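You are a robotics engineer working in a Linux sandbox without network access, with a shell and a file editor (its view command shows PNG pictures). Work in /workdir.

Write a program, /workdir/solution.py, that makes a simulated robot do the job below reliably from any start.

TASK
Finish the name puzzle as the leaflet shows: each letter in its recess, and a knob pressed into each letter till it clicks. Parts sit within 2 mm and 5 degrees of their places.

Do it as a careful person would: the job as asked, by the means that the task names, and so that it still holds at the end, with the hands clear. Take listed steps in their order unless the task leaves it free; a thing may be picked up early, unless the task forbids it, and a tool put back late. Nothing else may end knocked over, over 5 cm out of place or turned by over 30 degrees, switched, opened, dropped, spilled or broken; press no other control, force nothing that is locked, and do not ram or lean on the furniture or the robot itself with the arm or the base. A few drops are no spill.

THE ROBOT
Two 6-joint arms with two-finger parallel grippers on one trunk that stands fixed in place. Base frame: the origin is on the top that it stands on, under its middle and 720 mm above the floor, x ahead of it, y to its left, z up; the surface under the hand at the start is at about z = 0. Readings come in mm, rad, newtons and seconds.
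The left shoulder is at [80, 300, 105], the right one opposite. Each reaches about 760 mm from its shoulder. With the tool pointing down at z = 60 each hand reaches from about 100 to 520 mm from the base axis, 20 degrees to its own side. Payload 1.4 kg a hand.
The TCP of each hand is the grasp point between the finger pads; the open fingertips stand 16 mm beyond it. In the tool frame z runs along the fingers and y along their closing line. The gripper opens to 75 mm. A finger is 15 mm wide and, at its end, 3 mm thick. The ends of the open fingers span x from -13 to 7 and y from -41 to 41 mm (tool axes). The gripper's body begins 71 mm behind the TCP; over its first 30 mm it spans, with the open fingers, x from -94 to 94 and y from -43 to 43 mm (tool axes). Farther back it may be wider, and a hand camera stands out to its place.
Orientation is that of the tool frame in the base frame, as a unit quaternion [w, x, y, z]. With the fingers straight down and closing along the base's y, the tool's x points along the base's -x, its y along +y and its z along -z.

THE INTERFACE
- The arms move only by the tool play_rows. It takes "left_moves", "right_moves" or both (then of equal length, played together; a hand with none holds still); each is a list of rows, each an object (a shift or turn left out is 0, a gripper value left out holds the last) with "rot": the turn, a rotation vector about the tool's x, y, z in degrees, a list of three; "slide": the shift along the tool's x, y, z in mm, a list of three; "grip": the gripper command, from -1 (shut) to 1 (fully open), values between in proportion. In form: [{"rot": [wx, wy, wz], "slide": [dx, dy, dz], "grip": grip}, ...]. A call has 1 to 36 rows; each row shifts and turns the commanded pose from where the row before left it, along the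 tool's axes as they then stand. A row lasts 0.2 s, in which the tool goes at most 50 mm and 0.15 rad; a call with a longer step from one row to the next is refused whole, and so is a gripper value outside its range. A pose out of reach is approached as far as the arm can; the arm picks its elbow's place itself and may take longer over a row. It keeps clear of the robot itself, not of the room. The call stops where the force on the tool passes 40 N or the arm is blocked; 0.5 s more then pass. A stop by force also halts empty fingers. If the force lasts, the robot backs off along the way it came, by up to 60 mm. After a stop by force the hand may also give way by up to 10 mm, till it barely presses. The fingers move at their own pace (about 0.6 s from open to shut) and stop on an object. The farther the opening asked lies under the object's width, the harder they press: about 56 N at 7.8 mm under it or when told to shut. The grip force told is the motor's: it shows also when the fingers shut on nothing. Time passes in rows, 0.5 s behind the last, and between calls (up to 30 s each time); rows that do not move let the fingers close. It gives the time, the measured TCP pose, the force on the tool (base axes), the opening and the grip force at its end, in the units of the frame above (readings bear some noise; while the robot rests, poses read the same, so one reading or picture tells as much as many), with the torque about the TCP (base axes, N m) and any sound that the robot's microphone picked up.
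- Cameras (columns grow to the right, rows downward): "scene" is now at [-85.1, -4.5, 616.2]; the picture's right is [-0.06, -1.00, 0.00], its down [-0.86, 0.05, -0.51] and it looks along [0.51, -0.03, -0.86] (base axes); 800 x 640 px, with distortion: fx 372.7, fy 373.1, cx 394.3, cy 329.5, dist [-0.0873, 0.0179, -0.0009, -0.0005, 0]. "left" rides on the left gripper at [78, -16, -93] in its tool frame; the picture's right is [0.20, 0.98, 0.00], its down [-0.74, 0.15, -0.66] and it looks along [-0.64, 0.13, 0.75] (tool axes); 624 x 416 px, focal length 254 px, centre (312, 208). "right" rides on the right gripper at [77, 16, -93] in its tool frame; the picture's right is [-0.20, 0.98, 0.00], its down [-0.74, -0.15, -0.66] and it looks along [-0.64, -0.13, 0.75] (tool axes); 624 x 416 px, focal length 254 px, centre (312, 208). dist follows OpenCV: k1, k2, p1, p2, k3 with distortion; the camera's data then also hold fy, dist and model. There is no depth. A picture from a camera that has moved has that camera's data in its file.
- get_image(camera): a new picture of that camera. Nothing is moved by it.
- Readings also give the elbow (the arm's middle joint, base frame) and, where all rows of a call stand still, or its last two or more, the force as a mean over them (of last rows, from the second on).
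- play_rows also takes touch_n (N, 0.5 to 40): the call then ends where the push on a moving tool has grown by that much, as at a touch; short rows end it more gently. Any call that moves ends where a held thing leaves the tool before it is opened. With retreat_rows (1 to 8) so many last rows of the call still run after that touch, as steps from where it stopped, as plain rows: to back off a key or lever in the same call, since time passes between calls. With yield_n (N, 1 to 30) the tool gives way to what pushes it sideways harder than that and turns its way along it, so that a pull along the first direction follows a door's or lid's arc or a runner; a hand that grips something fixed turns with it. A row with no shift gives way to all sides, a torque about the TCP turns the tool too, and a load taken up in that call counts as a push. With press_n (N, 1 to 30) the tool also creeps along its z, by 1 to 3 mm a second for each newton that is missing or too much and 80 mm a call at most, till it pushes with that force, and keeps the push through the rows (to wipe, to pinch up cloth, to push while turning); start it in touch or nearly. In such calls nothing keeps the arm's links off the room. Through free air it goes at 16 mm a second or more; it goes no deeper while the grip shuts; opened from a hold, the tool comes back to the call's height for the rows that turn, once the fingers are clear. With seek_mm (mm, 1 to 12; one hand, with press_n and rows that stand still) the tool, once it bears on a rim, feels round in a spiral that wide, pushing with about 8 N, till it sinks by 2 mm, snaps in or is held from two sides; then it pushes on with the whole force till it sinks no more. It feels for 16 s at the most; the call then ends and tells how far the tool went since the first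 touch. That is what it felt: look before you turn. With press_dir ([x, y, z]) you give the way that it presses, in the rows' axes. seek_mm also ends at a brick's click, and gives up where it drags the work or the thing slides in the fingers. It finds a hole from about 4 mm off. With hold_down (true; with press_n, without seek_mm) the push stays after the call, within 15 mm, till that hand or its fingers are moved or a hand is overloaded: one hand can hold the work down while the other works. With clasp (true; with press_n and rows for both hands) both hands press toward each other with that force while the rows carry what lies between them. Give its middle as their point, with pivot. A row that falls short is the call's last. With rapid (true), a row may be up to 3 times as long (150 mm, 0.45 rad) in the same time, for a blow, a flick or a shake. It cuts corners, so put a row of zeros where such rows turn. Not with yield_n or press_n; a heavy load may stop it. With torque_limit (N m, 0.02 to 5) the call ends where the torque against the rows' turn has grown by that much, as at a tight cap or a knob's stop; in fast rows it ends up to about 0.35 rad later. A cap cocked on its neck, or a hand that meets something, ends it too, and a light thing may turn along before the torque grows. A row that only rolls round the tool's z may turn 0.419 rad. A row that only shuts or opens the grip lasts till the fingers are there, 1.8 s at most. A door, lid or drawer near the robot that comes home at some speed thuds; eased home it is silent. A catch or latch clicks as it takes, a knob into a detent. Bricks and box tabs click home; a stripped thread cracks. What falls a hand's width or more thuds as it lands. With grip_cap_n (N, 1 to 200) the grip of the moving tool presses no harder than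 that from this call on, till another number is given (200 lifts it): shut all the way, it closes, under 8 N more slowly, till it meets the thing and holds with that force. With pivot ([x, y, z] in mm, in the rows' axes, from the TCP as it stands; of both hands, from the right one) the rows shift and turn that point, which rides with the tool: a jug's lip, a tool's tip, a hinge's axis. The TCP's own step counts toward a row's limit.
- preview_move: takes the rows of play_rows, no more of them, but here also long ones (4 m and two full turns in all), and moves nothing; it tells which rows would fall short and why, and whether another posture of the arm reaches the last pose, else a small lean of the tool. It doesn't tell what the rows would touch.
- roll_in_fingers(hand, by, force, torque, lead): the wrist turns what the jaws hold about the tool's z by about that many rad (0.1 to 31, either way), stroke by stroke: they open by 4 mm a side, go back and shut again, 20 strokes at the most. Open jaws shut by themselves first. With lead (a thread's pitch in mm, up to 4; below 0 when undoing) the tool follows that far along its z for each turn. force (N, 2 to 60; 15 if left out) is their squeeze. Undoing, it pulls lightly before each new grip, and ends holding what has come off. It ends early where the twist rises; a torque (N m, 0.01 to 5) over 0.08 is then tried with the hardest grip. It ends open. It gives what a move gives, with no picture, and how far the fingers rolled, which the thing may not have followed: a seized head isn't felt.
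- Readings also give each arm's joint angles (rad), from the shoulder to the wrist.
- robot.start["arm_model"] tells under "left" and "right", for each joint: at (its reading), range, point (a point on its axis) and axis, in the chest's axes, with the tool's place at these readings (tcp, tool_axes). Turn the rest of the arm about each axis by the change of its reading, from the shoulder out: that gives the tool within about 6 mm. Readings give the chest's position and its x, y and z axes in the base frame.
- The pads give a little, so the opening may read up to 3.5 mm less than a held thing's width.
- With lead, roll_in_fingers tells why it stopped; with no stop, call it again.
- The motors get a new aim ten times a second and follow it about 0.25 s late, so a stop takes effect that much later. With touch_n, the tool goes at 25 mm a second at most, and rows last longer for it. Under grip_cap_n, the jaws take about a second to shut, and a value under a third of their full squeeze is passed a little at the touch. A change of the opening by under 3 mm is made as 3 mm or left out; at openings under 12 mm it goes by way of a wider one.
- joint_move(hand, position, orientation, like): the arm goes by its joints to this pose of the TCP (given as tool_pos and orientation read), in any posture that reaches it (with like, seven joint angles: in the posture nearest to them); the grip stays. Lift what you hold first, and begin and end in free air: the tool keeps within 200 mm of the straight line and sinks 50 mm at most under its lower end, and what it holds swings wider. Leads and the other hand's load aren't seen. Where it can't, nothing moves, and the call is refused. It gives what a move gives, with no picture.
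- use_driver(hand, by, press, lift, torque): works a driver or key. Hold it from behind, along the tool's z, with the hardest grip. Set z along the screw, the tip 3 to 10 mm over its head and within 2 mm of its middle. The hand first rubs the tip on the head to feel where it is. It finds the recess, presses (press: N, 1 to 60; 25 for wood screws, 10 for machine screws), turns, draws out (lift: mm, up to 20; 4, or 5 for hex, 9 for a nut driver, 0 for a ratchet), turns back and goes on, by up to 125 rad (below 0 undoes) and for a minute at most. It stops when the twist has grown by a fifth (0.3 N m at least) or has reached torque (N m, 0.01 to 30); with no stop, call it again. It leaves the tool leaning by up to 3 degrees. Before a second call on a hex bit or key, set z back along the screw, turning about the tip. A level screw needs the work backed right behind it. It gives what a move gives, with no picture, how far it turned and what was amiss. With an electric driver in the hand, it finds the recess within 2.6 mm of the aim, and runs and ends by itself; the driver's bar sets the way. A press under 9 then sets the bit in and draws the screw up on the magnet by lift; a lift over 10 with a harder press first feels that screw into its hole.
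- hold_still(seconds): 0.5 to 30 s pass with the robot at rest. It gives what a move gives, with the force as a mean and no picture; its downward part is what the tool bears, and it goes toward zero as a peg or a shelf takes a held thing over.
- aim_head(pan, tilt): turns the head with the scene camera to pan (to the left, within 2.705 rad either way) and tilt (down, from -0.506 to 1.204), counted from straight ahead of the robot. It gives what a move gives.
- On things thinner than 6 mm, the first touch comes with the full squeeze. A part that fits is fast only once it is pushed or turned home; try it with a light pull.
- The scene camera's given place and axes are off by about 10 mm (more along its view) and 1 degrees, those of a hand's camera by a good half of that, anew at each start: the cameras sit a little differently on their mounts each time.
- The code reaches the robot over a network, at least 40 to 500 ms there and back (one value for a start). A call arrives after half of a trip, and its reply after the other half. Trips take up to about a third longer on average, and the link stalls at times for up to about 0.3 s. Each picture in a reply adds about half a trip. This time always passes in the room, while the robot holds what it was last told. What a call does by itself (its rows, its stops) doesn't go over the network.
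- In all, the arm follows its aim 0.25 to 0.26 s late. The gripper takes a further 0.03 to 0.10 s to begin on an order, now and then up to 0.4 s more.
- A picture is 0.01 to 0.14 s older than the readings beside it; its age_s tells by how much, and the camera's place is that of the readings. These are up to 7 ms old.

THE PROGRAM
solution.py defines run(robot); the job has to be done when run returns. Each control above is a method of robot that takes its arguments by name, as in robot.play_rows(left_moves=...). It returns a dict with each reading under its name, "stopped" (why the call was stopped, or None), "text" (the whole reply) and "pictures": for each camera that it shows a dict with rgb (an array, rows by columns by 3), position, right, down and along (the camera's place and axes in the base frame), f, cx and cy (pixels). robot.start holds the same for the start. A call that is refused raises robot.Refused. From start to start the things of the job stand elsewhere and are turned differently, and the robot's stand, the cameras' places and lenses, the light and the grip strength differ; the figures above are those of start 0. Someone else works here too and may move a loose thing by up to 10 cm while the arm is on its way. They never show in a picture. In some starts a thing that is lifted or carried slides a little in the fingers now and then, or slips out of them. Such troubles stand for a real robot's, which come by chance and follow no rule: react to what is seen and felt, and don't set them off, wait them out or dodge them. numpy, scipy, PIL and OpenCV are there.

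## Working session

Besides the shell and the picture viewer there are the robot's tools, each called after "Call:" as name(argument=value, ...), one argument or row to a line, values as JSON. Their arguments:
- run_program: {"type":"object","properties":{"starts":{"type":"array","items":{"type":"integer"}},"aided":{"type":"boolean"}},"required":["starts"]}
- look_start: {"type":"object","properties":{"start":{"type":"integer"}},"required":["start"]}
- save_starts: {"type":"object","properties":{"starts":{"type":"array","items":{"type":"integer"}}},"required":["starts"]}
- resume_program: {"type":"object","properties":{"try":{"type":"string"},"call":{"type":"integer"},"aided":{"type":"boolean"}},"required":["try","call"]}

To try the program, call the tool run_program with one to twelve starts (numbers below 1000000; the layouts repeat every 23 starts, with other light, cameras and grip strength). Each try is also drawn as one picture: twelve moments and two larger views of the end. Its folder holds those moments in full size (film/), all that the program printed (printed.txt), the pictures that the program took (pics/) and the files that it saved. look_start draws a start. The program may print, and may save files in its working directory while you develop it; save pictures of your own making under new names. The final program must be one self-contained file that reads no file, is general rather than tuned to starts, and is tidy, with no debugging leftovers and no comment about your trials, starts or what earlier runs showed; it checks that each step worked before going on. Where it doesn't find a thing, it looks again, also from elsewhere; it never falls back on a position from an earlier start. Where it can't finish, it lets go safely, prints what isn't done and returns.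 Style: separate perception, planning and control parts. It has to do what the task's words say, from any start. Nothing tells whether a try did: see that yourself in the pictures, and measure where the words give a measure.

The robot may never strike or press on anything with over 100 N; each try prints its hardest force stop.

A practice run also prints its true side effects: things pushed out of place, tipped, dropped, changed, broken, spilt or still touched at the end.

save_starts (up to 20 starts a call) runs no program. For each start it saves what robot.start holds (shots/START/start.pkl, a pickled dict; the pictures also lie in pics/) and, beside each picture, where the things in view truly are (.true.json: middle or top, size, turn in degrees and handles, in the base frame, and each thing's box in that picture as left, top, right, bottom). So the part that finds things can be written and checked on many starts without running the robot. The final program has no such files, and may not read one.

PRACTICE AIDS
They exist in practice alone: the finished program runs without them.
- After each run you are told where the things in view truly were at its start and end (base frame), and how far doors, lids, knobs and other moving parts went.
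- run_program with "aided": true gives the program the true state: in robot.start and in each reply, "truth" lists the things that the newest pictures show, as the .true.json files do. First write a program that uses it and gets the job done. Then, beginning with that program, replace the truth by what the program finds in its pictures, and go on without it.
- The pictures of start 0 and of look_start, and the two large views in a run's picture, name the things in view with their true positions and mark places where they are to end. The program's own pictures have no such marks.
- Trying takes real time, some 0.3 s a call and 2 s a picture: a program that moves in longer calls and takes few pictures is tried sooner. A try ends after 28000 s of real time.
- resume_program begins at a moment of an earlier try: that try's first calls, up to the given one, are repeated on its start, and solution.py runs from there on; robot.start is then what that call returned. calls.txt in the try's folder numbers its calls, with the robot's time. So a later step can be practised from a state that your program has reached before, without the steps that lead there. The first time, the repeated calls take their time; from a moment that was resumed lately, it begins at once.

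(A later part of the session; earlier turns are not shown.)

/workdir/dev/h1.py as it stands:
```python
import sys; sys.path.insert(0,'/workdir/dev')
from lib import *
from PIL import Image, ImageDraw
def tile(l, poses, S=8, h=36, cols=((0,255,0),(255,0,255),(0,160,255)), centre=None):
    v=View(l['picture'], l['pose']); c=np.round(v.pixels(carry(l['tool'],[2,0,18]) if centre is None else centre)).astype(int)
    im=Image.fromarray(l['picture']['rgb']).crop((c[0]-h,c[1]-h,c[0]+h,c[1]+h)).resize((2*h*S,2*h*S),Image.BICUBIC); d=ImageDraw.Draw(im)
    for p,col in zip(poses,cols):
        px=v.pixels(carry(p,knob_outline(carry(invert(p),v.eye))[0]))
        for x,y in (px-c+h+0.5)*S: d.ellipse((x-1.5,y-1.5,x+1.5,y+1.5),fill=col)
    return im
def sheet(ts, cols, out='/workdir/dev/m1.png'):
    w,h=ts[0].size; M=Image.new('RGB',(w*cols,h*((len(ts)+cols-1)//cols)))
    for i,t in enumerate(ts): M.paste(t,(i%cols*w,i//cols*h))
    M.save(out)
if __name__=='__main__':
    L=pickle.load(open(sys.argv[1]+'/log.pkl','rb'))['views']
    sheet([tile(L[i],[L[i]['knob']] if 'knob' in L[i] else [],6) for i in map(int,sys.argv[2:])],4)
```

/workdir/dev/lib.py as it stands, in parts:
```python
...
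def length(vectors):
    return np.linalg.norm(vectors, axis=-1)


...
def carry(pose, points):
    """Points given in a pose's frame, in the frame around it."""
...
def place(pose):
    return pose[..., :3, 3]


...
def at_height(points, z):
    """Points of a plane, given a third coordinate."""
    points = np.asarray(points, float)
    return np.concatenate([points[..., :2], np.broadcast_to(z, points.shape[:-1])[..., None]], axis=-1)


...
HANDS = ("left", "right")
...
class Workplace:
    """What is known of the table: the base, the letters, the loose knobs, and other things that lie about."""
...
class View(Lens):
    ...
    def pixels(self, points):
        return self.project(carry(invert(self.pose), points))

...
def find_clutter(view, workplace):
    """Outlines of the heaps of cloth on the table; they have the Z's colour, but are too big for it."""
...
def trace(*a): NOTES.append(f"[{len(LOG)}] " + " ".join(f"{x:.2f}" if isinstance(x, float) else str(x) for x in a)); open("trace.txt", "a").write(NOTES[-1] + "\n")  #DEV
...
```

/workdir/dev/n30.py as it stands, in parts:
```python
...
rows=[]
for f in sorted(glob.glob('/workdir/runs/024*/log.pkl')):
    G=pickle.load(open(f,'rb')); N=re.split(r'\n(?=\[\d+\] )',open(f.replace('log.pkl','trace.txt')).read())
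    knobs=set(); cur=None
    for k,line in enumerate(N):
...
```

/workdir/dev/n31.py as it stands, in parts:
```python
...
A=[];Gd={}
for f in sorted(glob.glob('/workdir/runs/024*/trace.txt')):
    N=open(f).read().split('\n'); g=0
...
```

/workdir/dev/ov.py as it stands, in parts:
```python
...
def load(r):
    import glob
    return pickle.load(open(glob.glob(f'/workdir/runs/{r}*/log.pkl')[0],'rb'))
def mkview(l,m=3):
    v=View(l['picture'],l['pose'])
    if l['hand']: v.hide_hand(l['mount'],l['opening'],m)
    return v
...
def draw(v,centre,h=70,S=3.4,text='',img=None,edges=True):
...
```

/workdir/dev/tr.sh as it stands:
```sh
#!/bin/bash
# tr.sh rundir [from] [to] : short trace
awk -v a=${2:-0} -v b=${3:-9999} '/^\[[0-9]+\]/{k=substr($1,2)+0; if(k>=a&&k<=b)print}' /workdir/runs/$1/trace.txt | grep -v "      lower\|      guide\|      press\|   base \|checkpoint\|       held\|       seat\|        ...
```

```bash
cd /workdir/dev; cat > n32.py <<'E'
from ov import *
import glob,re
for f in sorted(glob.glob('/workdir/runs/024*/log.pkl')):
    G=pickle.load(open(f,'rb')); N=re.split(r'\n(?=\[\d+\] )',open(f.replace('log.pkl','trace.txt')).read())
    for hand in HANDS:
        P=[p for p in G['plays'] if p['hand']==hand]
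        out=[]
        for j in range(6):
            bands=[]; last=None; same=[]
            for a,b in zip(P,P[1:]):
                if b['n']>2 or b['tool'][2,3]<0 or 'press' in N[min(b['note'],len(N)-1)]: last=None; continue
                mv=(b['q']-a['q'])[j]; e=(b['cmd']-b['q'])[j]
                if abs(mv)>0.001 and np.sign(mv)==np.sign((b['cmd']-a['cmd'])[j]):
                    if last is not None and last[0]!=np.sign(mv): bands.append(abs(e-last[1])/2)
                    elif last is not None: same.append(e-last[1])
                    last=(np.sign(mv),e)
            out.append('%4.1f/%4.1f/%4.1f s%.1f'%(*(np.percentile(bands,[15,50,85])*1e3),np.percentile(np.abs(same),80)*1e3) if len(bands)>3 else '-')
        print(f[18:29],hand.ljust(5),' | '.join(out))
E
python n32.py
```

```text
start24/log left   0.2/ 0.7/ 1.7 s2.7 |  0.4/ 1.4/ 4.9 s6.4 |  0.5/ 1.6/ 5.6 s5.8 |  0.9/ 1.7/ 3.3 s6.6 |  0.5/ 0.9/ 3.0 s6.9 |  0.2/ 0.7/ 2.7 s3.7
start24/log right  0.2/ 0.9/ 3.1 s3.9 |  0.4/ 1.4/ 7.1 s6.0 |  0.5/ 3.0/ 9.8 s5.3 |  0.5/ 2.0/ 7.1 s6.4 |  0.3/ 1.1/ 6.3 s6.2 |  0.3/ 1.3/ 4.5 s5.6
start26/log left   0.2/ 0.7/ 1.9 s3.1 |  0.4/ 2.0/ 7.4 s5.3 |  0.5/ 2.8/ 9.5 s6.1 |  0.5/ 2.3/ 9.6 s6.7 |  0.4/ 1.2/ 8.6 s6.2 |  0.4/ 1.2/ 4.5 s4.8
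start26/log right  0.3/ 0.7/ 3.1 s3.2 |  0.3/ 1.0/ 4.3 s3.5 |  0.4/ 0.6/ 1.3 s5.1 |  4.2/ 6.7/12.1 s7.0 |  0.6/ 0.9/ 2.8 s6.2 |  0.2/ 2.2/ 4.1 s5.0
start29/log left   0.2/ 0.7/ 1.8 s3.4 |  0.5/ 2.3/ 7.9 s6.9 |  0.6/ 1.9/ 7.0 s6.4 |  0.5/ 1.6/ 6.6 s6.7 |  0.5/ 1.3/ 4.7 s6.6 |  0.2/ 0.9/ 3.1 s4.2
start29/log right  0.2/ 0.8/ 1.9 s3.1 |  0.5/ 3.7/11.0 s6.0 |  0.8/ 2.8/ 6.3 s5.6 |  1.5/ 3.4/ 8.3 s5.0 |  0.5/ 2.6/10.7 s7.1 |  0.3/ 1.2/ 3.5 s6.7
start30/log left   0.2/ 0.6/ 2.2 s2.9 |  0.6/ 3.1/ 5.7 s4.2 |  0.1/ 1.7/11.5 s6.0 |  0.9/ 2.3/12.2 s6.5 |  0.4/ 0.8/ 4.0 s5.2 |  0.3/ 1.0/ 4.0 s6.1
start30/log right  0.2/ 0.7/ 2.0 s3.7 |  0.3/ 1.7/ 8.1 s5.3 |  0.5/ 3.2/ 9.7 s4.6 |  0.4/ 3.8/ 9.8 s6.3 |  0.5/ 1.7/ 5.4 s7.0 |  0.3/ 1.0/ 3.7 s4.9
start32/log left   0.2/ 0.8/ 2.6 s4.0 |  0.4/ 1.3/ 6.0 s5.5 |  0.6/ 1.9/ 7.9 s6.0 |  0.4/ 1.8/ 7.4 s6.0 |  0.4/ 1.1/ 6.9 s6.1 |  0.3/ 1.1/ 4.5 s4.8
start32/log right  0.6/ 1.1/ 3.5 s4.0 |  0.6/ 1.5/ 6.5 s7.5 |  0.1/ 0.8/ 6.1 s5.2 |  1.6/ 2.4/ 8.8 s8.7 |  0.6/ 1.0/ 7.9 s7.0 |  0.3/ 0.7/ 3.1 s4.6
start34/log left   0.1/ 0.8/ 2.3 s3.2 |  0.3/ 1.7/ 7.7 s6.4 |  0.9/ 2.4/ 7.7 s7.6 |  0.8/ 2.0/ 7.5 s8.6 |  0.4/ 1.1/ 3.7 s5.4 |  0.2/ 1.1/ 4.3 s5.2
start34/log right  0.2/ 0.9/ 1.8 s3.5 |  0.3/ 1.1/ 5.7 s5.9 |  0.3/ 1.9/ 7.0 s5.6 |  0.4/ 1.4/ 7.0 s6.2 |  0.3/ 0.8/ 3.0 s8.2 |  0.3/ 0.8/ 3.1 s5.0
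start38/log left   0.2/ 0.6/ 2.1 s2.7 |  0.4/ 1.6/ 5.8 s5.9 |  0.5/ 2.4/ 7.4 s6.0 |  0.4/ 1.9/ 5.7 s5.9 |  0.3/ 1.0/ 7.2 s4.9 |  0.4/ 1.2/ 4.4 s4.9
start38/log right  0.3/ 0.8/ 1.9 s3.0 |  0.2/ 1.7/ 9.1 s5.1 |  0.4/ 3.1/ 7.2 s5.4 |  0.4/ 2.1/ 6.9 s6.4 |  0.4/ 1.5/ 6.3 s6.0 |  0.2/ 1.1/ 4.4 s5.0
start42/log left   0.3/ 1.0/ 3.1 s2.6 |  0.3/ 1.1/ 6.7 s5.3 |  0.8/ 3.5/ 9.3 s5.9 |  0.3/ 1.8/ 8.5 s7.5 |  0.4/ 0.9/ 3.8 s6.8 |  0.4/ 1.2/ 4.2 s4.2
start42/log right  0.2/ 0.8/ 1.9 s3.7 |  0.3/ 1.7/ 6.3 s5.5 |  0.6/ 1.9/ 7.5 s5.7 |  0.6/ 2.4/ 8.4 s6.4 |  0.5/ 1.1/ 5.7 s6.7 |  0.3/ 0.9/ 2.6 s5.6
```

```bash
cd /workdir/dev; cat > n33.py <<'E'
from ov import *
import glob,re
G=load('024_start24'); N=re.split(r'\n(?=\[\d+\] )',open('/workdir/runs/024_start24/trace.txt').read())
im=Image.new('RGB',(1400,1000),'white'); dr=ImageDraw.Draw(im)
for row,(t0,t1) in enumerate(((163,164),(92,93))):
  P=[p for p in G['plays'] if G['views'][t0]['time']-0.1<=p['time']<=G['views'][t1]['time']]
  for p in P: print(p['n'],(p['cmd']-P[0]['q'])*1e3,(p['q']-P[0]['q'])*1e3,(p['cmd']-p['q'])*1e3)
  print()
E
python n33.py | sed 's/  */ /g' | head -60
```

```text
31 [ -8.63 -25.82 9.85 13.76 9.61 -1.83] [0. 0. 0. 0. 0. 0.] [ -8.63 -25.82 9.85 13.76 9.61 -1.83]
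1 [-13.69 -25.09 24.67 -6.71 14.85 4.37] [-3.61 -0.76 17.76 -5.7 0.04 -0.49] [-10.08 -24.33 6.91 -1.01 14.81 4.86]
1 [-16.05 -25.72 23.94 -17.33 19.92 9.65] [-10.62 -0.97 17.04 -11.78 10.04 2.52] [ -5.43 -24.75 6.9 -5.55 9.88 7.12]
1 [-14.62 -23.71 28.06 -32.67 20.02 13.67] [-10.96 -3.34 27.04 -33.16 10.21 9.45] [ -3.67 -20.37 1.03 0.49 9.81 4.22]
1 [-12.62 -18.82 33.27 -45.07 19.77 14.17] [ -9.54 -2.61 26.01 -37.29 10.15 10.18] [ -3.08 -16.21 7.26 -7.78 9.62 3.99]
1 [-11.55 -15.27 39.98 -55.94 19.41 14.79] [ -9.76 -0.6 28.7 -50.17 10.12 10.45] [ -1.78 -14.67 11.28 -5.78 9.29 4.34]
1 [-10.12 -14.89 45.63 -58.72 18.91 15.54] [ -5.52 1.25 34.34 -52.48 10.15 10.15] [ -4.6 -16.14 11.29 -6.24 8.76 5.39]
1 [-12.5 -13.75 48.68 -62.86 18.31 17.75] [ -8.44 -0.13 38.22 -55.66 10.06 11.3 ] [ -4.06 -13.62 10.46 -7.2 8.24 6.46]
1 [-12.61 -10.92 49.79 -65.93 17.85 18.51] [ -9.16 -1.06 42.47 -60.53 10. 12.2 ] [-3.44 -9.86 7.32 -5.41 7.85 6.32]
1 [ -0.86 -4.14 44.45 -56.35 18.48 4.16] [ -4.4 8.81 42.59 -58.19 10.17 7. ] [ 3.54 -12.95 1.86 1.84 8.31 -2.85]
1 [ 17.17 -0.59 35.93 -42.14 19.89 -16.13] [ 13.05 14.97 40.67 -51.85 10.12 -13.31] [ 4.12 -15.56 -4.74 9.71 9.78 -2.83]
2 [-15.17 -19.63 23.25 -39.77 70.45 26.89] [-10.79 6.68 36.48 -54.97 49.03 20.72] [ -4.38 -26.31 -13.24 15.2 21.42 6.17]
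2 [-56.61 -40.05 8.22 -36.58 128.01 74.99] [-46.89 -14.31 23.13 -44.42 101.18 65.47] [ -9.72 -25.74 -14.91 7.84 26.83 9.52]
2 [-96.68 -53.13 -1.65 -41.75 186.52 118.74] [-88.47 -29.3 12.22 -44.49 167.07 105.32] [ -8.22 -23.83 -13.88 2.73 19.45 13.42]
2 [-133.25 -62.42 -7.72 -48.85 239.11 161.29] [-124.52 -39.79 5.42 -48.67 225.04 153.47] [ -8.73 -22.62 -13.15 -0.18 14.07 7.82]
2 [-169.08 -68.26 -12.77 -54.82 289.69 197.67] [-155.92 -41.41 -0.41 -51.9 272.06 182.79] [-13.16 -26.84 -12.36 -2.91 17.63 14.88]
2 [-205.89 -73.28 -18.14 -57.91 343.95 235.72] [-197.89 -48.28 -1.42 -57.64 330.07 225.69] [ -8. -25. -16.72 -0.27 13.88 10.02]
2 [-237.09 -73.3 -26.06 -57.02 395.96 267.42] [-223.44 -48.89 -11.39 -59.68 380.05 255.2 ] [-13.65 -24.41 -14.67 2.66 15.91 12.21]
2 [-273.23 -71.24 -29.19 -55.28 449.46 301.57] [-258.93 -50.85 -14.06 -60.49 429.07 286.75] [-14.29 -20.39 -15.13 5.21 20.39 14.82]
2 [-306.3 -63.46 -33.11 -52.03 504.57 334.03] [-296.4 -51.91 -19.12 -61.48 488.07 320.23] [ -9.9 -11.56 -13.99 9.45 16.5 13.8 ]
2 [-335.97 -50.05 -34.79 -48.66 555.85 364.79] [-322.53 -40.98 -20.85 -61.69 536.08 350.36] [-13.44 -9.07 -13.94 13.03 19.77 14.43]
1 [-336.88 -49.67 -32.86 -47.5 557.75 365.52] [-322.95 -39.12 -22.42 -60.03 536.08 350.79] [-13.93 -10.55 -10.44 12.53 21.67 14.73]
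1 [-337.54 -50.24 -30.18 -47.08 559.7 365.95] [-329.91 -38.78 -22.56 -60.21 546.08 355.74] [ -7.64 -11.46 -7.62 13.13 13.63 10.21]
2 [-359.6 -38.56 -36.13 -68.87 556.34 394.21] [-350.66 -28.47 -21.59 -72.47 546.08 386.49] [ -8.94 -10.08 -14.54 3.6 10.26 7.71]
4 [-359.6 -92.77 -131.28 76.66 556.35 394.21] [-350.69 -70.57 -112.26 51.3 544.08 386.53] [ -8.9 -22.2 -19.02 25.36 12.27 7.68]

4 [ 4.21 -8.65 -19.12 16.98 -5.59 1.22] [0. 0. 0. 0. 0. 0.] [ 4.21 -8.65 -19.12 16.98 -5.59 1.22]
35 [ -197.67 41.18 -134.6 -52.94 -198.58 -2243.45] [ -195.64 39.9 -140.01 -68.87 -195.89 -2231.35] [ -2.03 1.28 5.41 15.93 -2.69 -12.1 ]
```

```bash
cd /workdir; grep -h "SETBACK" runs/024_*/trace.txt | sed 's/^\[[0-9]*\] //' | cut -c1-110 | sort | uniq -c | sort -rn; for r in 24 26 29 30 32 34 38 42; do echo == $r; grep -B4 "not seen well\|gives way\|left the tool;" runs/024_start$r/trace.txt | grep -v "^[a-z]" | cut -c1-130; done
```

```text
     11 SETBACK the right arm was stopped: out of reach
     10 SETBACK the left arm was stopped: out of reach
      7 SETBACK the knob does not swing into line
      5 SETBACK a knob is no longer where it was
      3 SETBACK the knob is not seen well in the fingers
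      3 SETBACK the L does not go in
      2 SETBACK the L is not seen well in the fingers
      2 SETBACK the L is not seen lying in its recess
      1 SETBACK the right arm was stopped: stopped in row 5 (right hand): the held thing left the tool; the commanded 
      1 SETBACK the right arm was stopped: stopped in row 2 (right hand): the held thing left the tool; the commanded 
      1 SETBACK the right arm was stopped: stopped in row 16 (right hand): the held thing left the tool; the commanded
      1 SETBACK the knob is not seen under the hand
      1 SETBACK the knob has swung in the fingers
      1 SETBACK the knob gives way in the fingers
      1 SETBACK the A is not seen lying in its recess
      1 SETBACK something lies in the way of the E
== 24
[22] SETBACK the right arm was stopped: stopped in row 5 (right hand): the held thing left the tool; the commanded pose is now the
--
[196] SETBACK the right arm was stopped: stopped in row 2 (right hand): the held thing left the tool; the commanded pose is now th
--
[219] SETBACK the right arm was stopped: stopped in row 16 (right hand): the held thing left the tool; the commanded pose is now t
== 26
[72]       guide [ 0.25  1.05 -0.23] [ 0.05  0.09 -0.14]
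[72]       guide [-0.48 -0.65 -0.38] [0.12 0.09 0.07]
[73]       held 0.19 50 0.41 [4.19 0.34 9.47] 12.48
[73]       held 0.23 46 0.48 [ 5.9  -0.41 10.4 ] 2.63
[73] SETBACK the knob is not seen well in the fingers
== 29
== 30
[56]       lower 0.61 [ 0.59 -0.24  1.39] [-0.03  0.06  0.03]
[56]    grip 15.10 16
[57]       held 0.72 23 [ 0.73 -0.15 -0.04 -0.17 -1.17  0.3 ]
[57]       held 0.61 20 [-7.07  0.24 -3.67  1.16  6.99 -3.82]
[57] SETBACK the L is not seen well in the fingers
--
[103]    in -4.18 0
[103]       press [1.6  0.79 4.08] 0.54
[103]       press [3.51 0.91 7.87] 2.52
[103]       press [3.65 1.   8.37] 5.34
[103] SETBACK the knob gives way in the fingers
== 32
[97]       guide [-0.71 -0.46 -0.57] [-0.37  0.2   0.11]
[97]       guide [ 0.9  -0.74 -0.61] [-0.23  0.08 -0.15]
[98]       held 0.26 47 0.64 [ 2.73 -0.3  12.82] 10.92
[98]       held 0.35 26 0.57 [ 7.04  0.71 12.9 ] -14.34
[98] SETBACK the knob is not seen well in the fingers
== 34
[52]       lower 0.00 [ 0.09 -0.97 -0.33] [-0.3   0.22 -0.08]
[52]    grip 39.00 40
[53]       held 0.59 19 [ 0.37 -0.15 -0.5  -0.38 -1.14  0.39]
[53]       held 0.61 20 [-0.54 -0.18  0.61 -2.11 -1.69 -0.28]
[53] SETBACK the L is not seen well in the fingers
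== 38
== 42
[86]       guide [ 5.27  1.33 -0.89] [-0.11 -1.42  0.38]
[86]       guide [ 5.17  1.04 -0.5 ] [-0.17 -1.51  0.34]
[87]       held 0.21 47 0.40 [ 7.06 -0.79  9.09] 3.64
[87]       held 0.21 39 0.38 [ 9.62 -0.14  9.39] -4.44
[87] SETBACK the knob is not seen well in the fingers
```

```bash
cd /workdir; dev/tr.sh 024_start26 68 76; dev/tr.sh 024_start32 94 100; dev/tr.sh 024_start42 83 89;  sed -n '/^\[102\]/p;/^\[103\]/p' runs/024_start30/trace.txt | cut -c1-120;  dev/tr.sh 024_start30 104 106; cd dev; cat > n34.py <<'E'
from ov import *
import sys
ims=[]
for a in sys.argv[1:]:
    r,i=a.split(':'); G=load(r); l=G['views'][int(i)-1]; v=mkview(l)
    ims.append(draw(v,carry(l['tool'],[4,0,20]),h=58,S=3,text=a,edges=False))
sheet(ims,4)
E
python n34.py 024_start26:{71,72,73} 024_start32:{97,98} 024_start42:{86,87} 024_start30:{102,103,57} 024_start34:53 024_start24:159
```

```text
[68] hover [-0.01 -0.14 0.2 -0.44 0.8 -0. ]
[68] touch 0.66 5.00
[68] grip 11.80 13.00
[68] expected [ 3.81 0. 10.25] -66.59
[69] held knob [ 4.41 -0.06 10.35] -64.49 0.07 11.50
[69] pivot [100. -52. -8.5] 53.00
[70] held knob [ 4.67 0.04 10.46] -65.63 0.92 11.50
[71] held knob [3.56 0.83 9.97] -14.20 1.19 11.50
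[71] pivot [-60. -52. -8.5] 46.00
[72] held knob [4.9 0.96 9.89] -20.44 1.32 11.50
[73] SETBACK the knob is not seen well in the fingers
[73] laid -2.11 [209.57 -2.41 33.63]
[73] ===== do_knob A 1144.30
[74] knob 0.93 [205.07 -3.99 11.65] [ 0.85 0.52 -0.12] 0
[74] move left True 1.99 7.00 75.00 [7.97 0. ] [ 0.09 -0. 10.12]
[75] hover [ 0.17 -0.49 -0.7 0.13 -0.65 0. ]
[75] touch 0.72 5.00
[75] grip 11.80 13.00
[75] expected [0.02 0. 9.91] 74.50
[76] held knob [ 0.28 0.15 10.51] 77.39 -2.84 11.80
[76] pivot [-181. -22. -8.5] 46.00
[94] knob 0.70 [141.05 394.56 5.65] [ 0.41 0.9 -0.12] 0
[94] move left True 7.66 7.00 -77.35 [-7.85 9.95] [ 2.3 0. 12.89]
[95] hover [ 0.06 -1.03 -0.12 -3.61 0.02 -0.05]
[95] touch 0.31 5.00
[95] grip 11.50 13.00
[95] expected [ 1.75 0. 12.05] -77.26
[96] held knob [ 1.63 -0.32 12.25] -78.61 -1.01 11.50
[96] pivot [140. -52. -8.5] 60.00
[97] held knob [ 1.5 -0.27 12.35] -79.64 -1.53 11.50
[98] SETBACK the knob is not seen well in the fingers
[98] laid -4.34 [202.82 -1.38 37.11]
[98] ===== do_knob L 2014.20
[99] knob 0.94 [199.32 -2.69 11.65] [ 0.86 0.5 -0.12] 0
[99] move left True 2.32 7.00 83.00 [ 0. -0.] [1.2 0. 9.5]
[100] hover [ 0.11 0.02 -0.34 -0.27 -1.2 -0. ]
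[100] touch 0.72 5.00
[100] grip 11.80 13.00
[100] expected [0.79 0. 9.4 ] 82.94
[83] knob 0.89 [190.11 9.33 11.65] [ 0.5 0.86 -0.12] 0
[83] move right True 3.60 7.00 -51.00 [-30.36 0. ] [5.44 0. 9.5 ]
[84] hover [-0.15 0.15 1.35 -0.09 0.08 -0. ]
[84] touch 1.39 5.00
[84] touch -0.07 5.00
[84] grip 11.50 13.00
[84] expected [6.13 0. 9.08] -50.48
[85] held knob [ 4.5 -1.25 8.6 ] -14.27 -3.18 11.50
[85] pivot [100. -52. -8.5] 46.00
[86] held knob [ 6.39 -0.89 8.87] -23.36 -0.59 11.50
[87] SETBACK the knob is not seen well in the fingers
[87] laid 1.13 [183.51 -20.8 32.17]
[87] ===== do_knob E 1506.00
[88] knob 0.87 [209.25 -76.34 11.65] [ 0.27 -0.96 -0.12] 0
[88] SETBACK a knob is no longer where it was
[88] ===== do_knob E 1512.50
[89] knob 0.87 [209.96 -76.08 11.65] [ 0.27 -0.95 -0.12] 0
[89] move right True 2.10 7.00 67.00 [15.79 -0. ] [-1.01 -0. 10.33]
[102]       held 0.46 45 0.41 [-1.97  0.35  9.04] 6.36
[102]       held 0.51 28 0.48 [-2.84  0.74  8.93] 117.72
[102]    held knob [-1.97  0.35  9.04] 6.36 -4.22 11.40
[102]    letter [-0.5  -0.44 -0.62  0.   -0.1  -0.36] 0.62 45
[102]    aim [ 0.76 -3.17 22.01] depth 0.00
[102]       lower -5.00 [ 1.55 -0.08 -4.57] [0.08 0.01 0.14]
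[102]       lower 0.00 [ 1.21 -0.28 -3.67] [ 0.22 -0.17  0.17]
[102]       lower 0.00 [ 0.55 -0.35 -2.57] [ 0.22 -0.17  0.13]
[102]       lower 0.00 [ 0.24 -0.39 -0.87] [ 0.15 -0.08  0.03]
[102]       lower 0.00 [ 0.33  0.76 -0.07] [ 0.17 -0.12 -0.26]
[103]       held 0.44 36 0.60 [-1.61  0.85  8.8 ] 0.17
[103]       held 0.66 19 0.74 [3.26 0.15 9.49] -20.84
[103]    held knob [-1.61  0.85  8.8 ] 0.17 -5.67 11.40
[103]    letter [-0.51  0.88 -0.85  0.04 -0.22 -0.94] 0.62 46
[103]    aim [-1.47  0.93 12.3 ] depth 0.00
[103]       lower -5.00 [  1.48  -0.93 -17.16] [ 0.13 -0.14 -0.17]
[103]       lower 0.00 [  0.58  -1.12 -14.52] [-0.15 -0.15 -0.14]
[103]       lower 0.00 [ -0.23  -0.42 -12.72] [-0.1  -0.04 -0.16]
[103]       lower 0.00 [ -0.51  -0.01 -10.95] [-0.17  0.06 -0.04]
[103]       lower 0.00 [ 0.13  0.33 -9.66] [-0.11 -0.03 -0.19]
[103]       lower 0.00 [-0.21  0.11 -7.77] [-0.18  0.06 -0.19]
[103]       lower 0.00 [ 0.01  0.35 -5.75] [ 0.06 -0.26  0.18]
[103]       lower 0.31 [-0.51 -0.57 -5.26] [-0.1  -0.04  0.37]
[103]       lower 0.00 [-0.21  0.48 -4.63] [-0.01 -0.18  0.24]
[103]       lower 0.00 [-0.3   0.   -3.89] [-0.04 -0.15 -0.13]
[103]       lower 0.00 [ 0.65  0.18 -1.71] [-0.04 -0.15  0.02]
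[103]       lower 0.00 [ 0.26  0.62 -0.67] [-0.08 -0.01  0.01]
[103]    in -4.18 0
[103]       press [1.6  0.79 4.08] 0.54
[103]       press [3.51 0.91 7.87] 2.52
[103]       press [3.65 1.   8.37] 5.34
[103] SETBACK the knob gives way in the fingers
[103]       lower -5.00 [  0.89   1.57 -16.44] [ 0.12 -0.14  0.14]
[103]       lower 0.00 [  0.3    0.88 -13.45] [ 0.16 -0.18  0.16]
[103]       lower 0.00 [ 0.18  0.61 -9.94] [ 0.05 -0.01  0.01]
[103]       lower 0.00 [ 0.4  -0.32 -7.5 ] [-0.2   0.27 -0.05]
[103]       lower 0.00 [ 0.1   0.25 -5.26] [-0.17  0.23 -0.03]
[103]       lower 0.00 [-0.17  1.42 -1.81] [ 0.34 -0.48  0.04]
[103]       lower 0.80 [ 0.53  0.92 -1.51] [ 0.25 -0.44  0.18]
[103]       lower 0.00 [-0.28 -1.39 -0.49] [-0.23  0.11  0.02]
[103]    laid -3.51 [189.76 -27.34  35.67]
[103] checkpoint 1092
[103] ===== do_knob L 1615.30
[104] knob 0.92 [189.62 -25.83 11.65] [-0.5 0.86 -0.12] 0
[104] move right True 2.97 7.00 75.00 [ 7.97 -0. ] [ 0.09 0. 10.12]
[105] hover [ 0.2 -0.3 -0.84 -0.01 -0.42 -0. ]
[105] touch 1.09 5.00
[105] grip 11.70 13.00
[105] expected [-0.08 0. 10.2 ] 74.64
[106] held knob [ 0.53 -0.07 10.76] 75.49 0.79 11.70
[106] pivot [181. -22. -8.5] 46.00
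```

View /workdir/dev/m1.png

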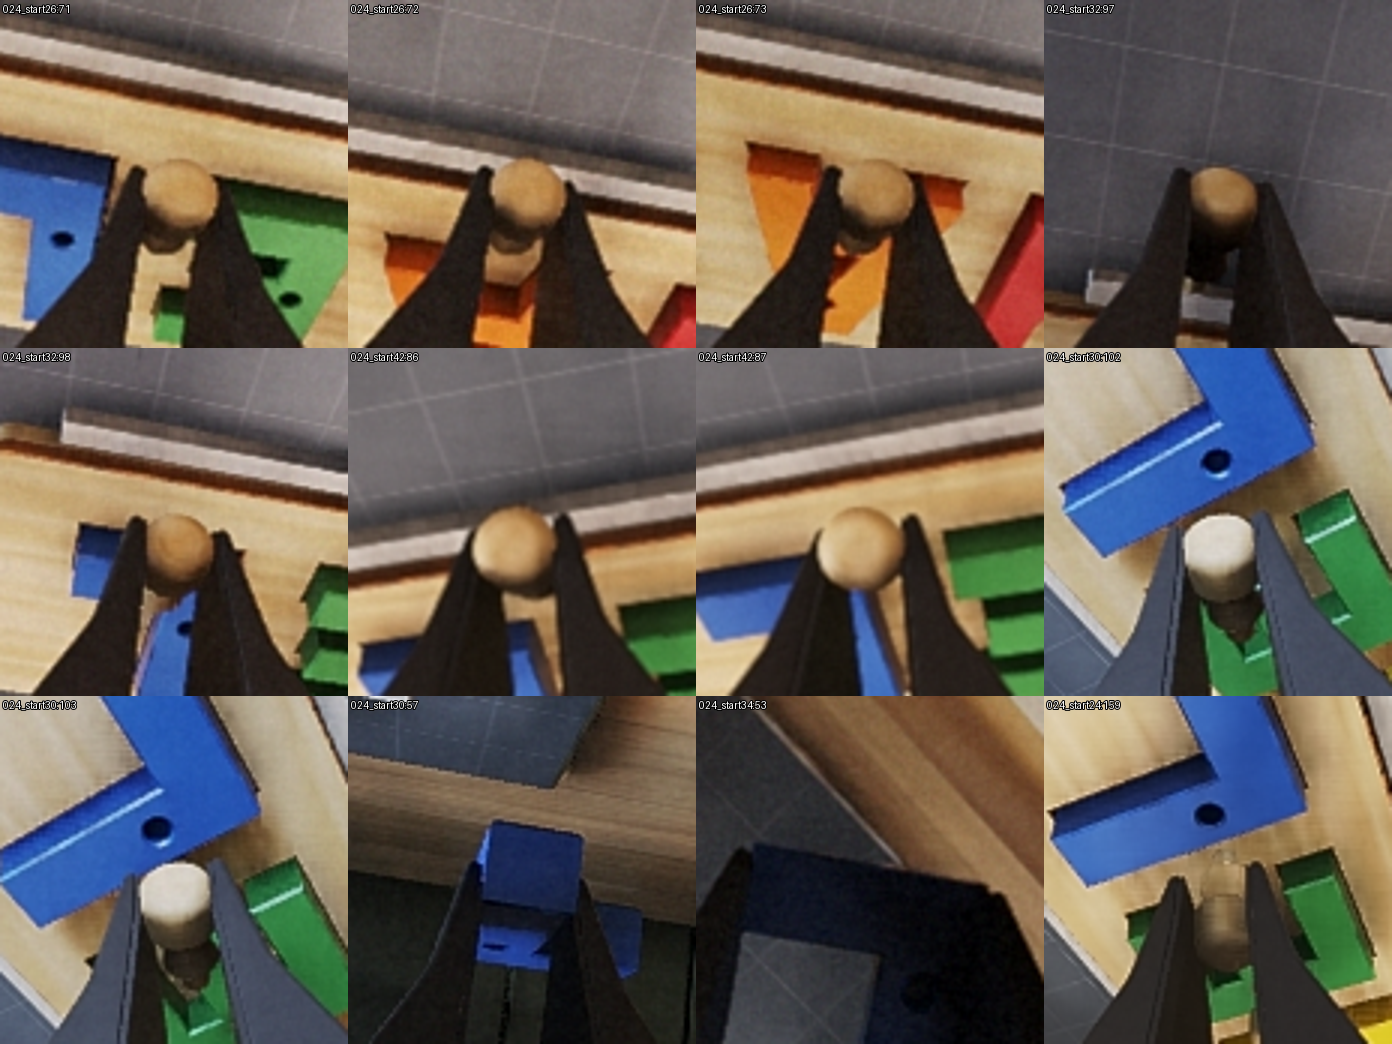

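```bash
cd /workdir; ls runs/024_start30 | head -20; grep -h clutter runs/024_*/trace.txt; cd dev; cat > n35.py <<'E'
from ov import *
import sys,glob
ims=[]
for f in sorted(glob.glob('/workdir/runs/024*/log.pkl')):
    G=pickle.load(open(f,'rb')); W=Workplace(G['base']); yb=G['base'][1,3]
    sh=np.array([140,yb+590,0])
    best=min(((length(carry(p['tool'],[0,0,16])-sh),p['time'],carry(p['tool'],[0,0,16])) for p in G['plays']),key=lambda x:x[0])
    k=[i for i,l in enumerate(G['views']) if l['hand']=='left'][0]
    print(f[18:29],round(yb),'nearest tips',best,k,place(G['views'][k]['tool']))
    v=mkview(G['views'][k]); im=Image.fromarray(np.uint8(v.rgb)).resize((468,312)); d=ImageDraw.Draw(im)
    for o in find_clutter(v,W): d.polygon([tuple(p) for p in v.pixels(at_height(o,6))*0.75],outline=(255,0,0))
    d.text((3,3),f[18:29]); ims.append(im)
sheet(ims,3)
E
python n35.py
```

```text
calls.txt
ck103.pkl
ck1092.pkl
ck1240.pkl
ck163.pkl
ck173.pkl
ck182.pkl
ck193.pkl
ck202.pkl
ck211.pkl
ck220.pkl
ck229.pkl
ck240.pkl
ck247.pkl
ck249.pkl
ck329.pkl
ck396.pkl
ck437.pkl
ck608.pkl
ck611.pkl
[4] clutter []
[4] clutter [(array([ 72.01, 691.82]), array([247.51, 913.19]))]
[4] clutter [(array([ 42.81, 676.44]), array([245.41, 910.49]))]
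[4] clutter []
[4] clutter [(array([ 76.56, 710.04]), array([248.68, 914.14]))]
[3] clutter []
[4] clutter []
[4] clutter []
start24/log -47 nearest tips (np.float64(248.47865152914213), 126.9, array([260.71, 347.52,  95.08])) 2 [ 95.98 582.84 268.35]
start26/log 154 nearest tips (np.float64(162.61485644433108), 506.9, array([180.61, 591.18,  36.54])) 2 [ 92.99 578.99 263.26]
start29/log 149 nearest tips (np.float64(133.21109552283448), 685.5, array([150.36, 611.42,  35.51])) 2 [ 95.86 584.17 264.04]
start30/log -51 nearest tips (np.float64(117.19342621120379), 1173.7, array([222.33, 460.39,  26.64])) 2 [ 89.99 578.75 264.83]
start32/log 154 nearest tips (np.float64(199.8995976908327), 128.6, array([148.76, 570.65,  98.7 ])) 2 [ 94.17 582.14 271.94]
start34/log -51 nearest tips (np.float64(254.93496674864974), 165.8, array([104.57, 598.82, 245.36])) 1 [ 99.89 583.17 262.62]
start38/log -54 nearest tips (np.float64(195.84957480409983), 408.3, array([283.74, 409.61,  42.11])) 2 [ 88.49 580.12 267.  ]
start42/log -50 nearest tips (np.float64(136.14299886641297), 1638.7, array([228.32, 437.51,  17.84])) 2 [ 90.02 579.91 265.33]
```

View /workdir/dev/m1.png

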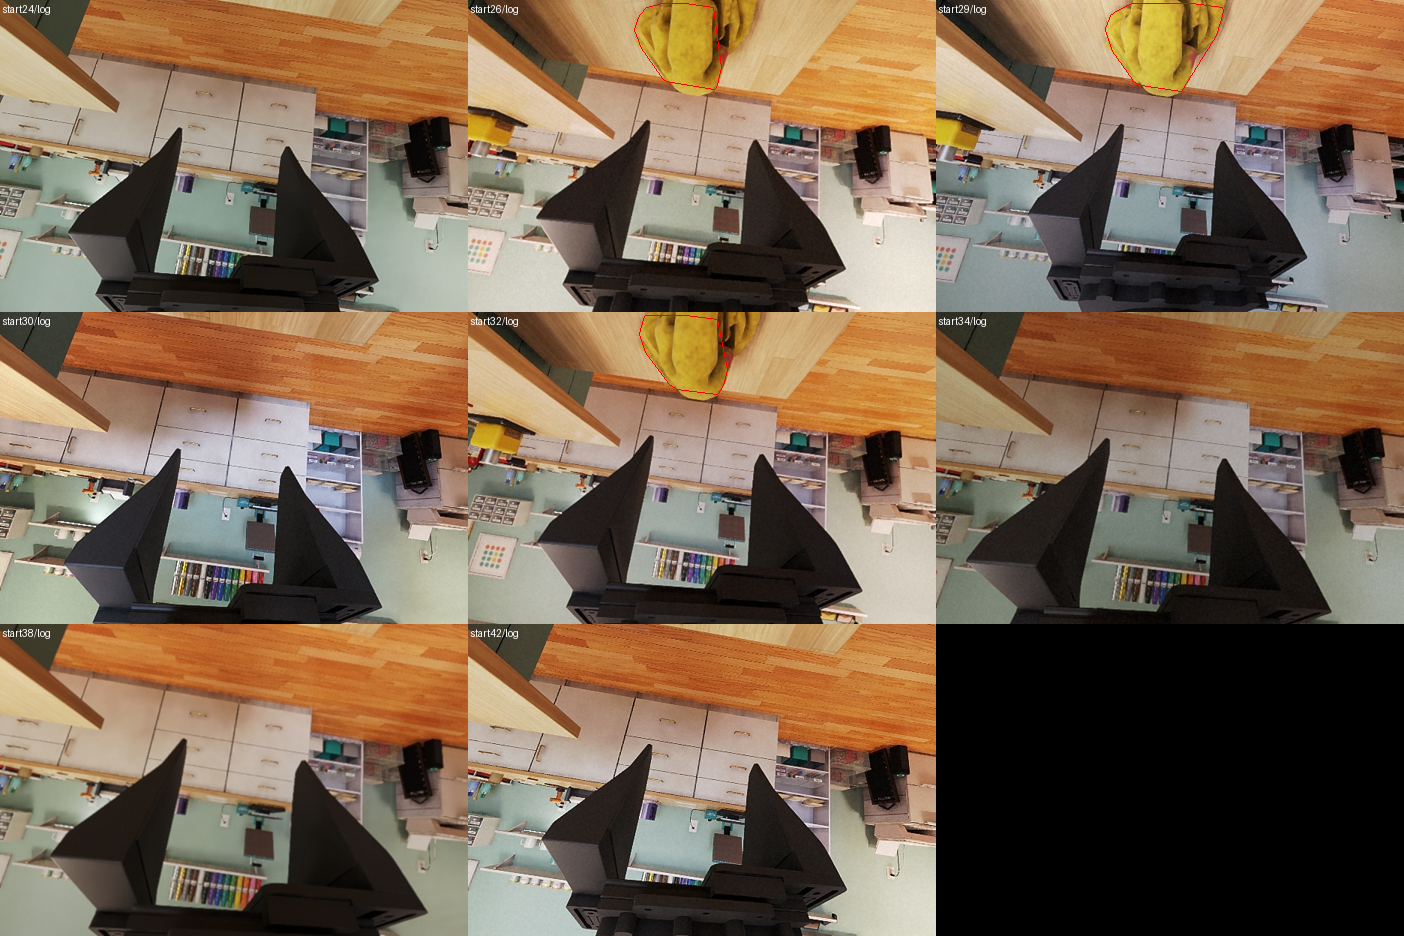

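```bash
cd /workdir/dev; cat n20.py; timeout 500 python n20.py | tail -20; grep -A22 "STOPPED" ../runs/024_start29/trace.txt | grep -i "reach" | head -3 | cut -c1-400; dev=1; ./tr.sh 024_start29 119 123 | head -20
```

```text
from ov import *
B,F=pickle.load(open('bound.pkl','rb'))
def boxd(p,lo,hi):
    d=np.maximum(lo-p,p-hi); return length(np.maximum(d,0))+np.minimum(d.max(-1),0)
items=[(h,op,(a+b)/2) for h,op,a,b in B]
items+=[('left',75,np.array([1.1,-0.12,2.23,1.3,0.,0.3])),('right',64.7,np.array([-1.5,-0.16,2.41,1.18,0.31,-0.54])),('right',64.7,np.array([-1.55,0.05,2.32,1.25,0.37,-0.39]))]
TO=np.array([shift(-arm_foot(h))@link_poses(h,q)[3] for h,_,q in items]); UP=np.array([invert(link_poses(h,q)[0])@link_poses(h,q)[3] for h,_,q in items]); YW=np.array([turn(Z,-q[0]) for _,_,q in items])@TO
b=np.array([np.vstack([body_balls(h),finger_balls(op)]) for h,op,_ in items]); p,R=b[...,:3],b[...,3]
def app(T,p): return p@np.swapaxes(T[:,:3,:3],1,2)+T[:,None,:3,3]
def dist(x):
    a=boxd(app(TO,p),np.array([-x[0],-x[1],-50]),x[:3])-R
    u=app(UP,p); 
    bb=length(app(YW,p)-[x[3],0,x[4]])-x[5]-R
    c=np.hypot(length(u[...,:2]),np.maximum(u[...,2]-UPPER_ARM,0)+np.maximum(-u[...,2],0))-x[6]-R
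    return np.stack([a,bb,c],1)
def res(x):
    m=dist(x).min((1,2)); return np.where(m>0,3*m,m)
r=least_squares(res,[35,105,62,5,99,60,35.],loss='soft_l1',f_scale=4)
for x in (r.x,[36,108,62,10,100,58,36]):
  Dd=dist(np.array(x,float)); m=Dd.min((1,2)); print(x,np.percentile(m[:-3],[0,5,25,50,75,95,99,100]),m[-3:])
  for k in range(3): print(k,np.percentile(m[Dd.min(2).argmin(1)==k],[0,5,25,50,75,95,100]))
for i in np.argsort(-m)[:8]: print(items[i],m[i],place(TO[i]))
[ 37.74 107.74  58.69  18.32 100.48  50.    27.45] [-17.4  -10.85  -5.33  -2.49  -0.18   2.84   5.53  21.85] [ 1.42 -5.24 -5.08]
0 [-17.4   -8.95  -6.08  -2.94  -0.33   3.81  21.85]
1 [-15.07 -11.11  -5.11  -2.22  -0.18   2.61  11.05]
2 [-8.19 -6.19 -4.51 -2.81 -0.26  4.7   6.65]
[36, 108, 62, 10, 100, 58, 36] [-19.57 -13.3   -8.07  -4.2   -1.37   2.02   4.61  21.71] [-1.1  -5.5  -3.34]
0 [-19.25  -9.47  -6.75  -3.73  -0.88   4.42  21.71]
1 [-19.57 -12.83  -7.02  -3.3   -0.96   1.46   3.54]
2 [-16.74 -14.4  -12.95 -10.29  -6.9   -3.16   4.63]
('left', 75, array([-1.59,  0.19,  2.34,  0.99,  0.44, -1.02])) 21.708607205507505 [ 102.57 -162.9    12.87]
('left', 75, array([ 0.16, -0.25,  2.75,  0.94, -0.52,  1.4 ])) 6.5293434235320476 [ 103.82 -104.76   14.2 ]
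('left', 75, array([-1.03, -0.1 ,  2.51,  1.05,  0.43, -1.5 ])) 5.435071843528476 [162.71 -57.27  30.17]
('right', 20, array([ 1.34, -0.1 ,  2.28,  1.36,  0.3 ,  1.52])) 4.709608757962639 [ 23.97 130.31  50.59]
('right', 20, array([ 0.87, -0.07,  2.49,  1.16, -0.21,  0.48])) 4.626729754090562 [89.99 21.4  29.53]
('left', 75, array([-0.89, -0.72,  2.85,  0.74,  0.36, -1.3 ])) 4.5385473330844235 [158.   -37.89  13.07]
('right', 20, array([ 1.2 , -0.31,  2.49,  1.11,  0.49,  1.39])) 4.378386376311321 [ 10.02 137.13  28.32]
('right', 20, array([0.93, 0.07, 2.21, 1.39, 0.16, 0.47])) 4.367231887289049 [58.74 90.03 64.52]
left hand out of reach, approached as far as the arm can: row 5 (row 5: the arm would meet the robot's body; short by 6.0 mm and 0.052 rad)
[121] SETBACK the left arm was stopped: out of reach
left hand out of reach, approached as far as the arm can: row 2 (row 2: the arm would meet the robot's body; short by 9.0 mm and 0.052 rad)
[119] held knob [-2.35 -0.13 11.63] 7.13 0.25 11.70
[120] held knob [-2.41 -0.21 11.84] 6.45 0.54 11.70
[120] letter [-0.77 0.34 -0.81 -0.01 0.19 0.56] 0.92 110
[120] aim [ 2.38 -1.67 21.81] depth 0.00
[121] held knob [-2.75 -0.03 11.91] 7.07 -0.17 11.70
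[121] letter [-1.13 0.75 -0.8 -0. 0.23 0.32] 0.93 103
[121] aim [-0.91 -0.03 12.19] depth 0.00
[121] in -5.35 0
[121] HEARD snap
[121] ===== do_knob L 2412.60
[121] STOPPED time_s: 2425.5
[121] SETBACK the left arm was stopped: out of reach
[121] ===== do_knob L 2428.00
[121] STOPPED time_s: 2429.6
[121] SETBACK the left arm was stopped: out of reach
[121] ===== do_knob L 2429.60
[121] STOPPED time_s: 2432.4
[121] SETBACK the left arm was stopped: out of reach
[121] ===== do_knob L 2432.40
[121] STOPPED time_s: 2434.7
```

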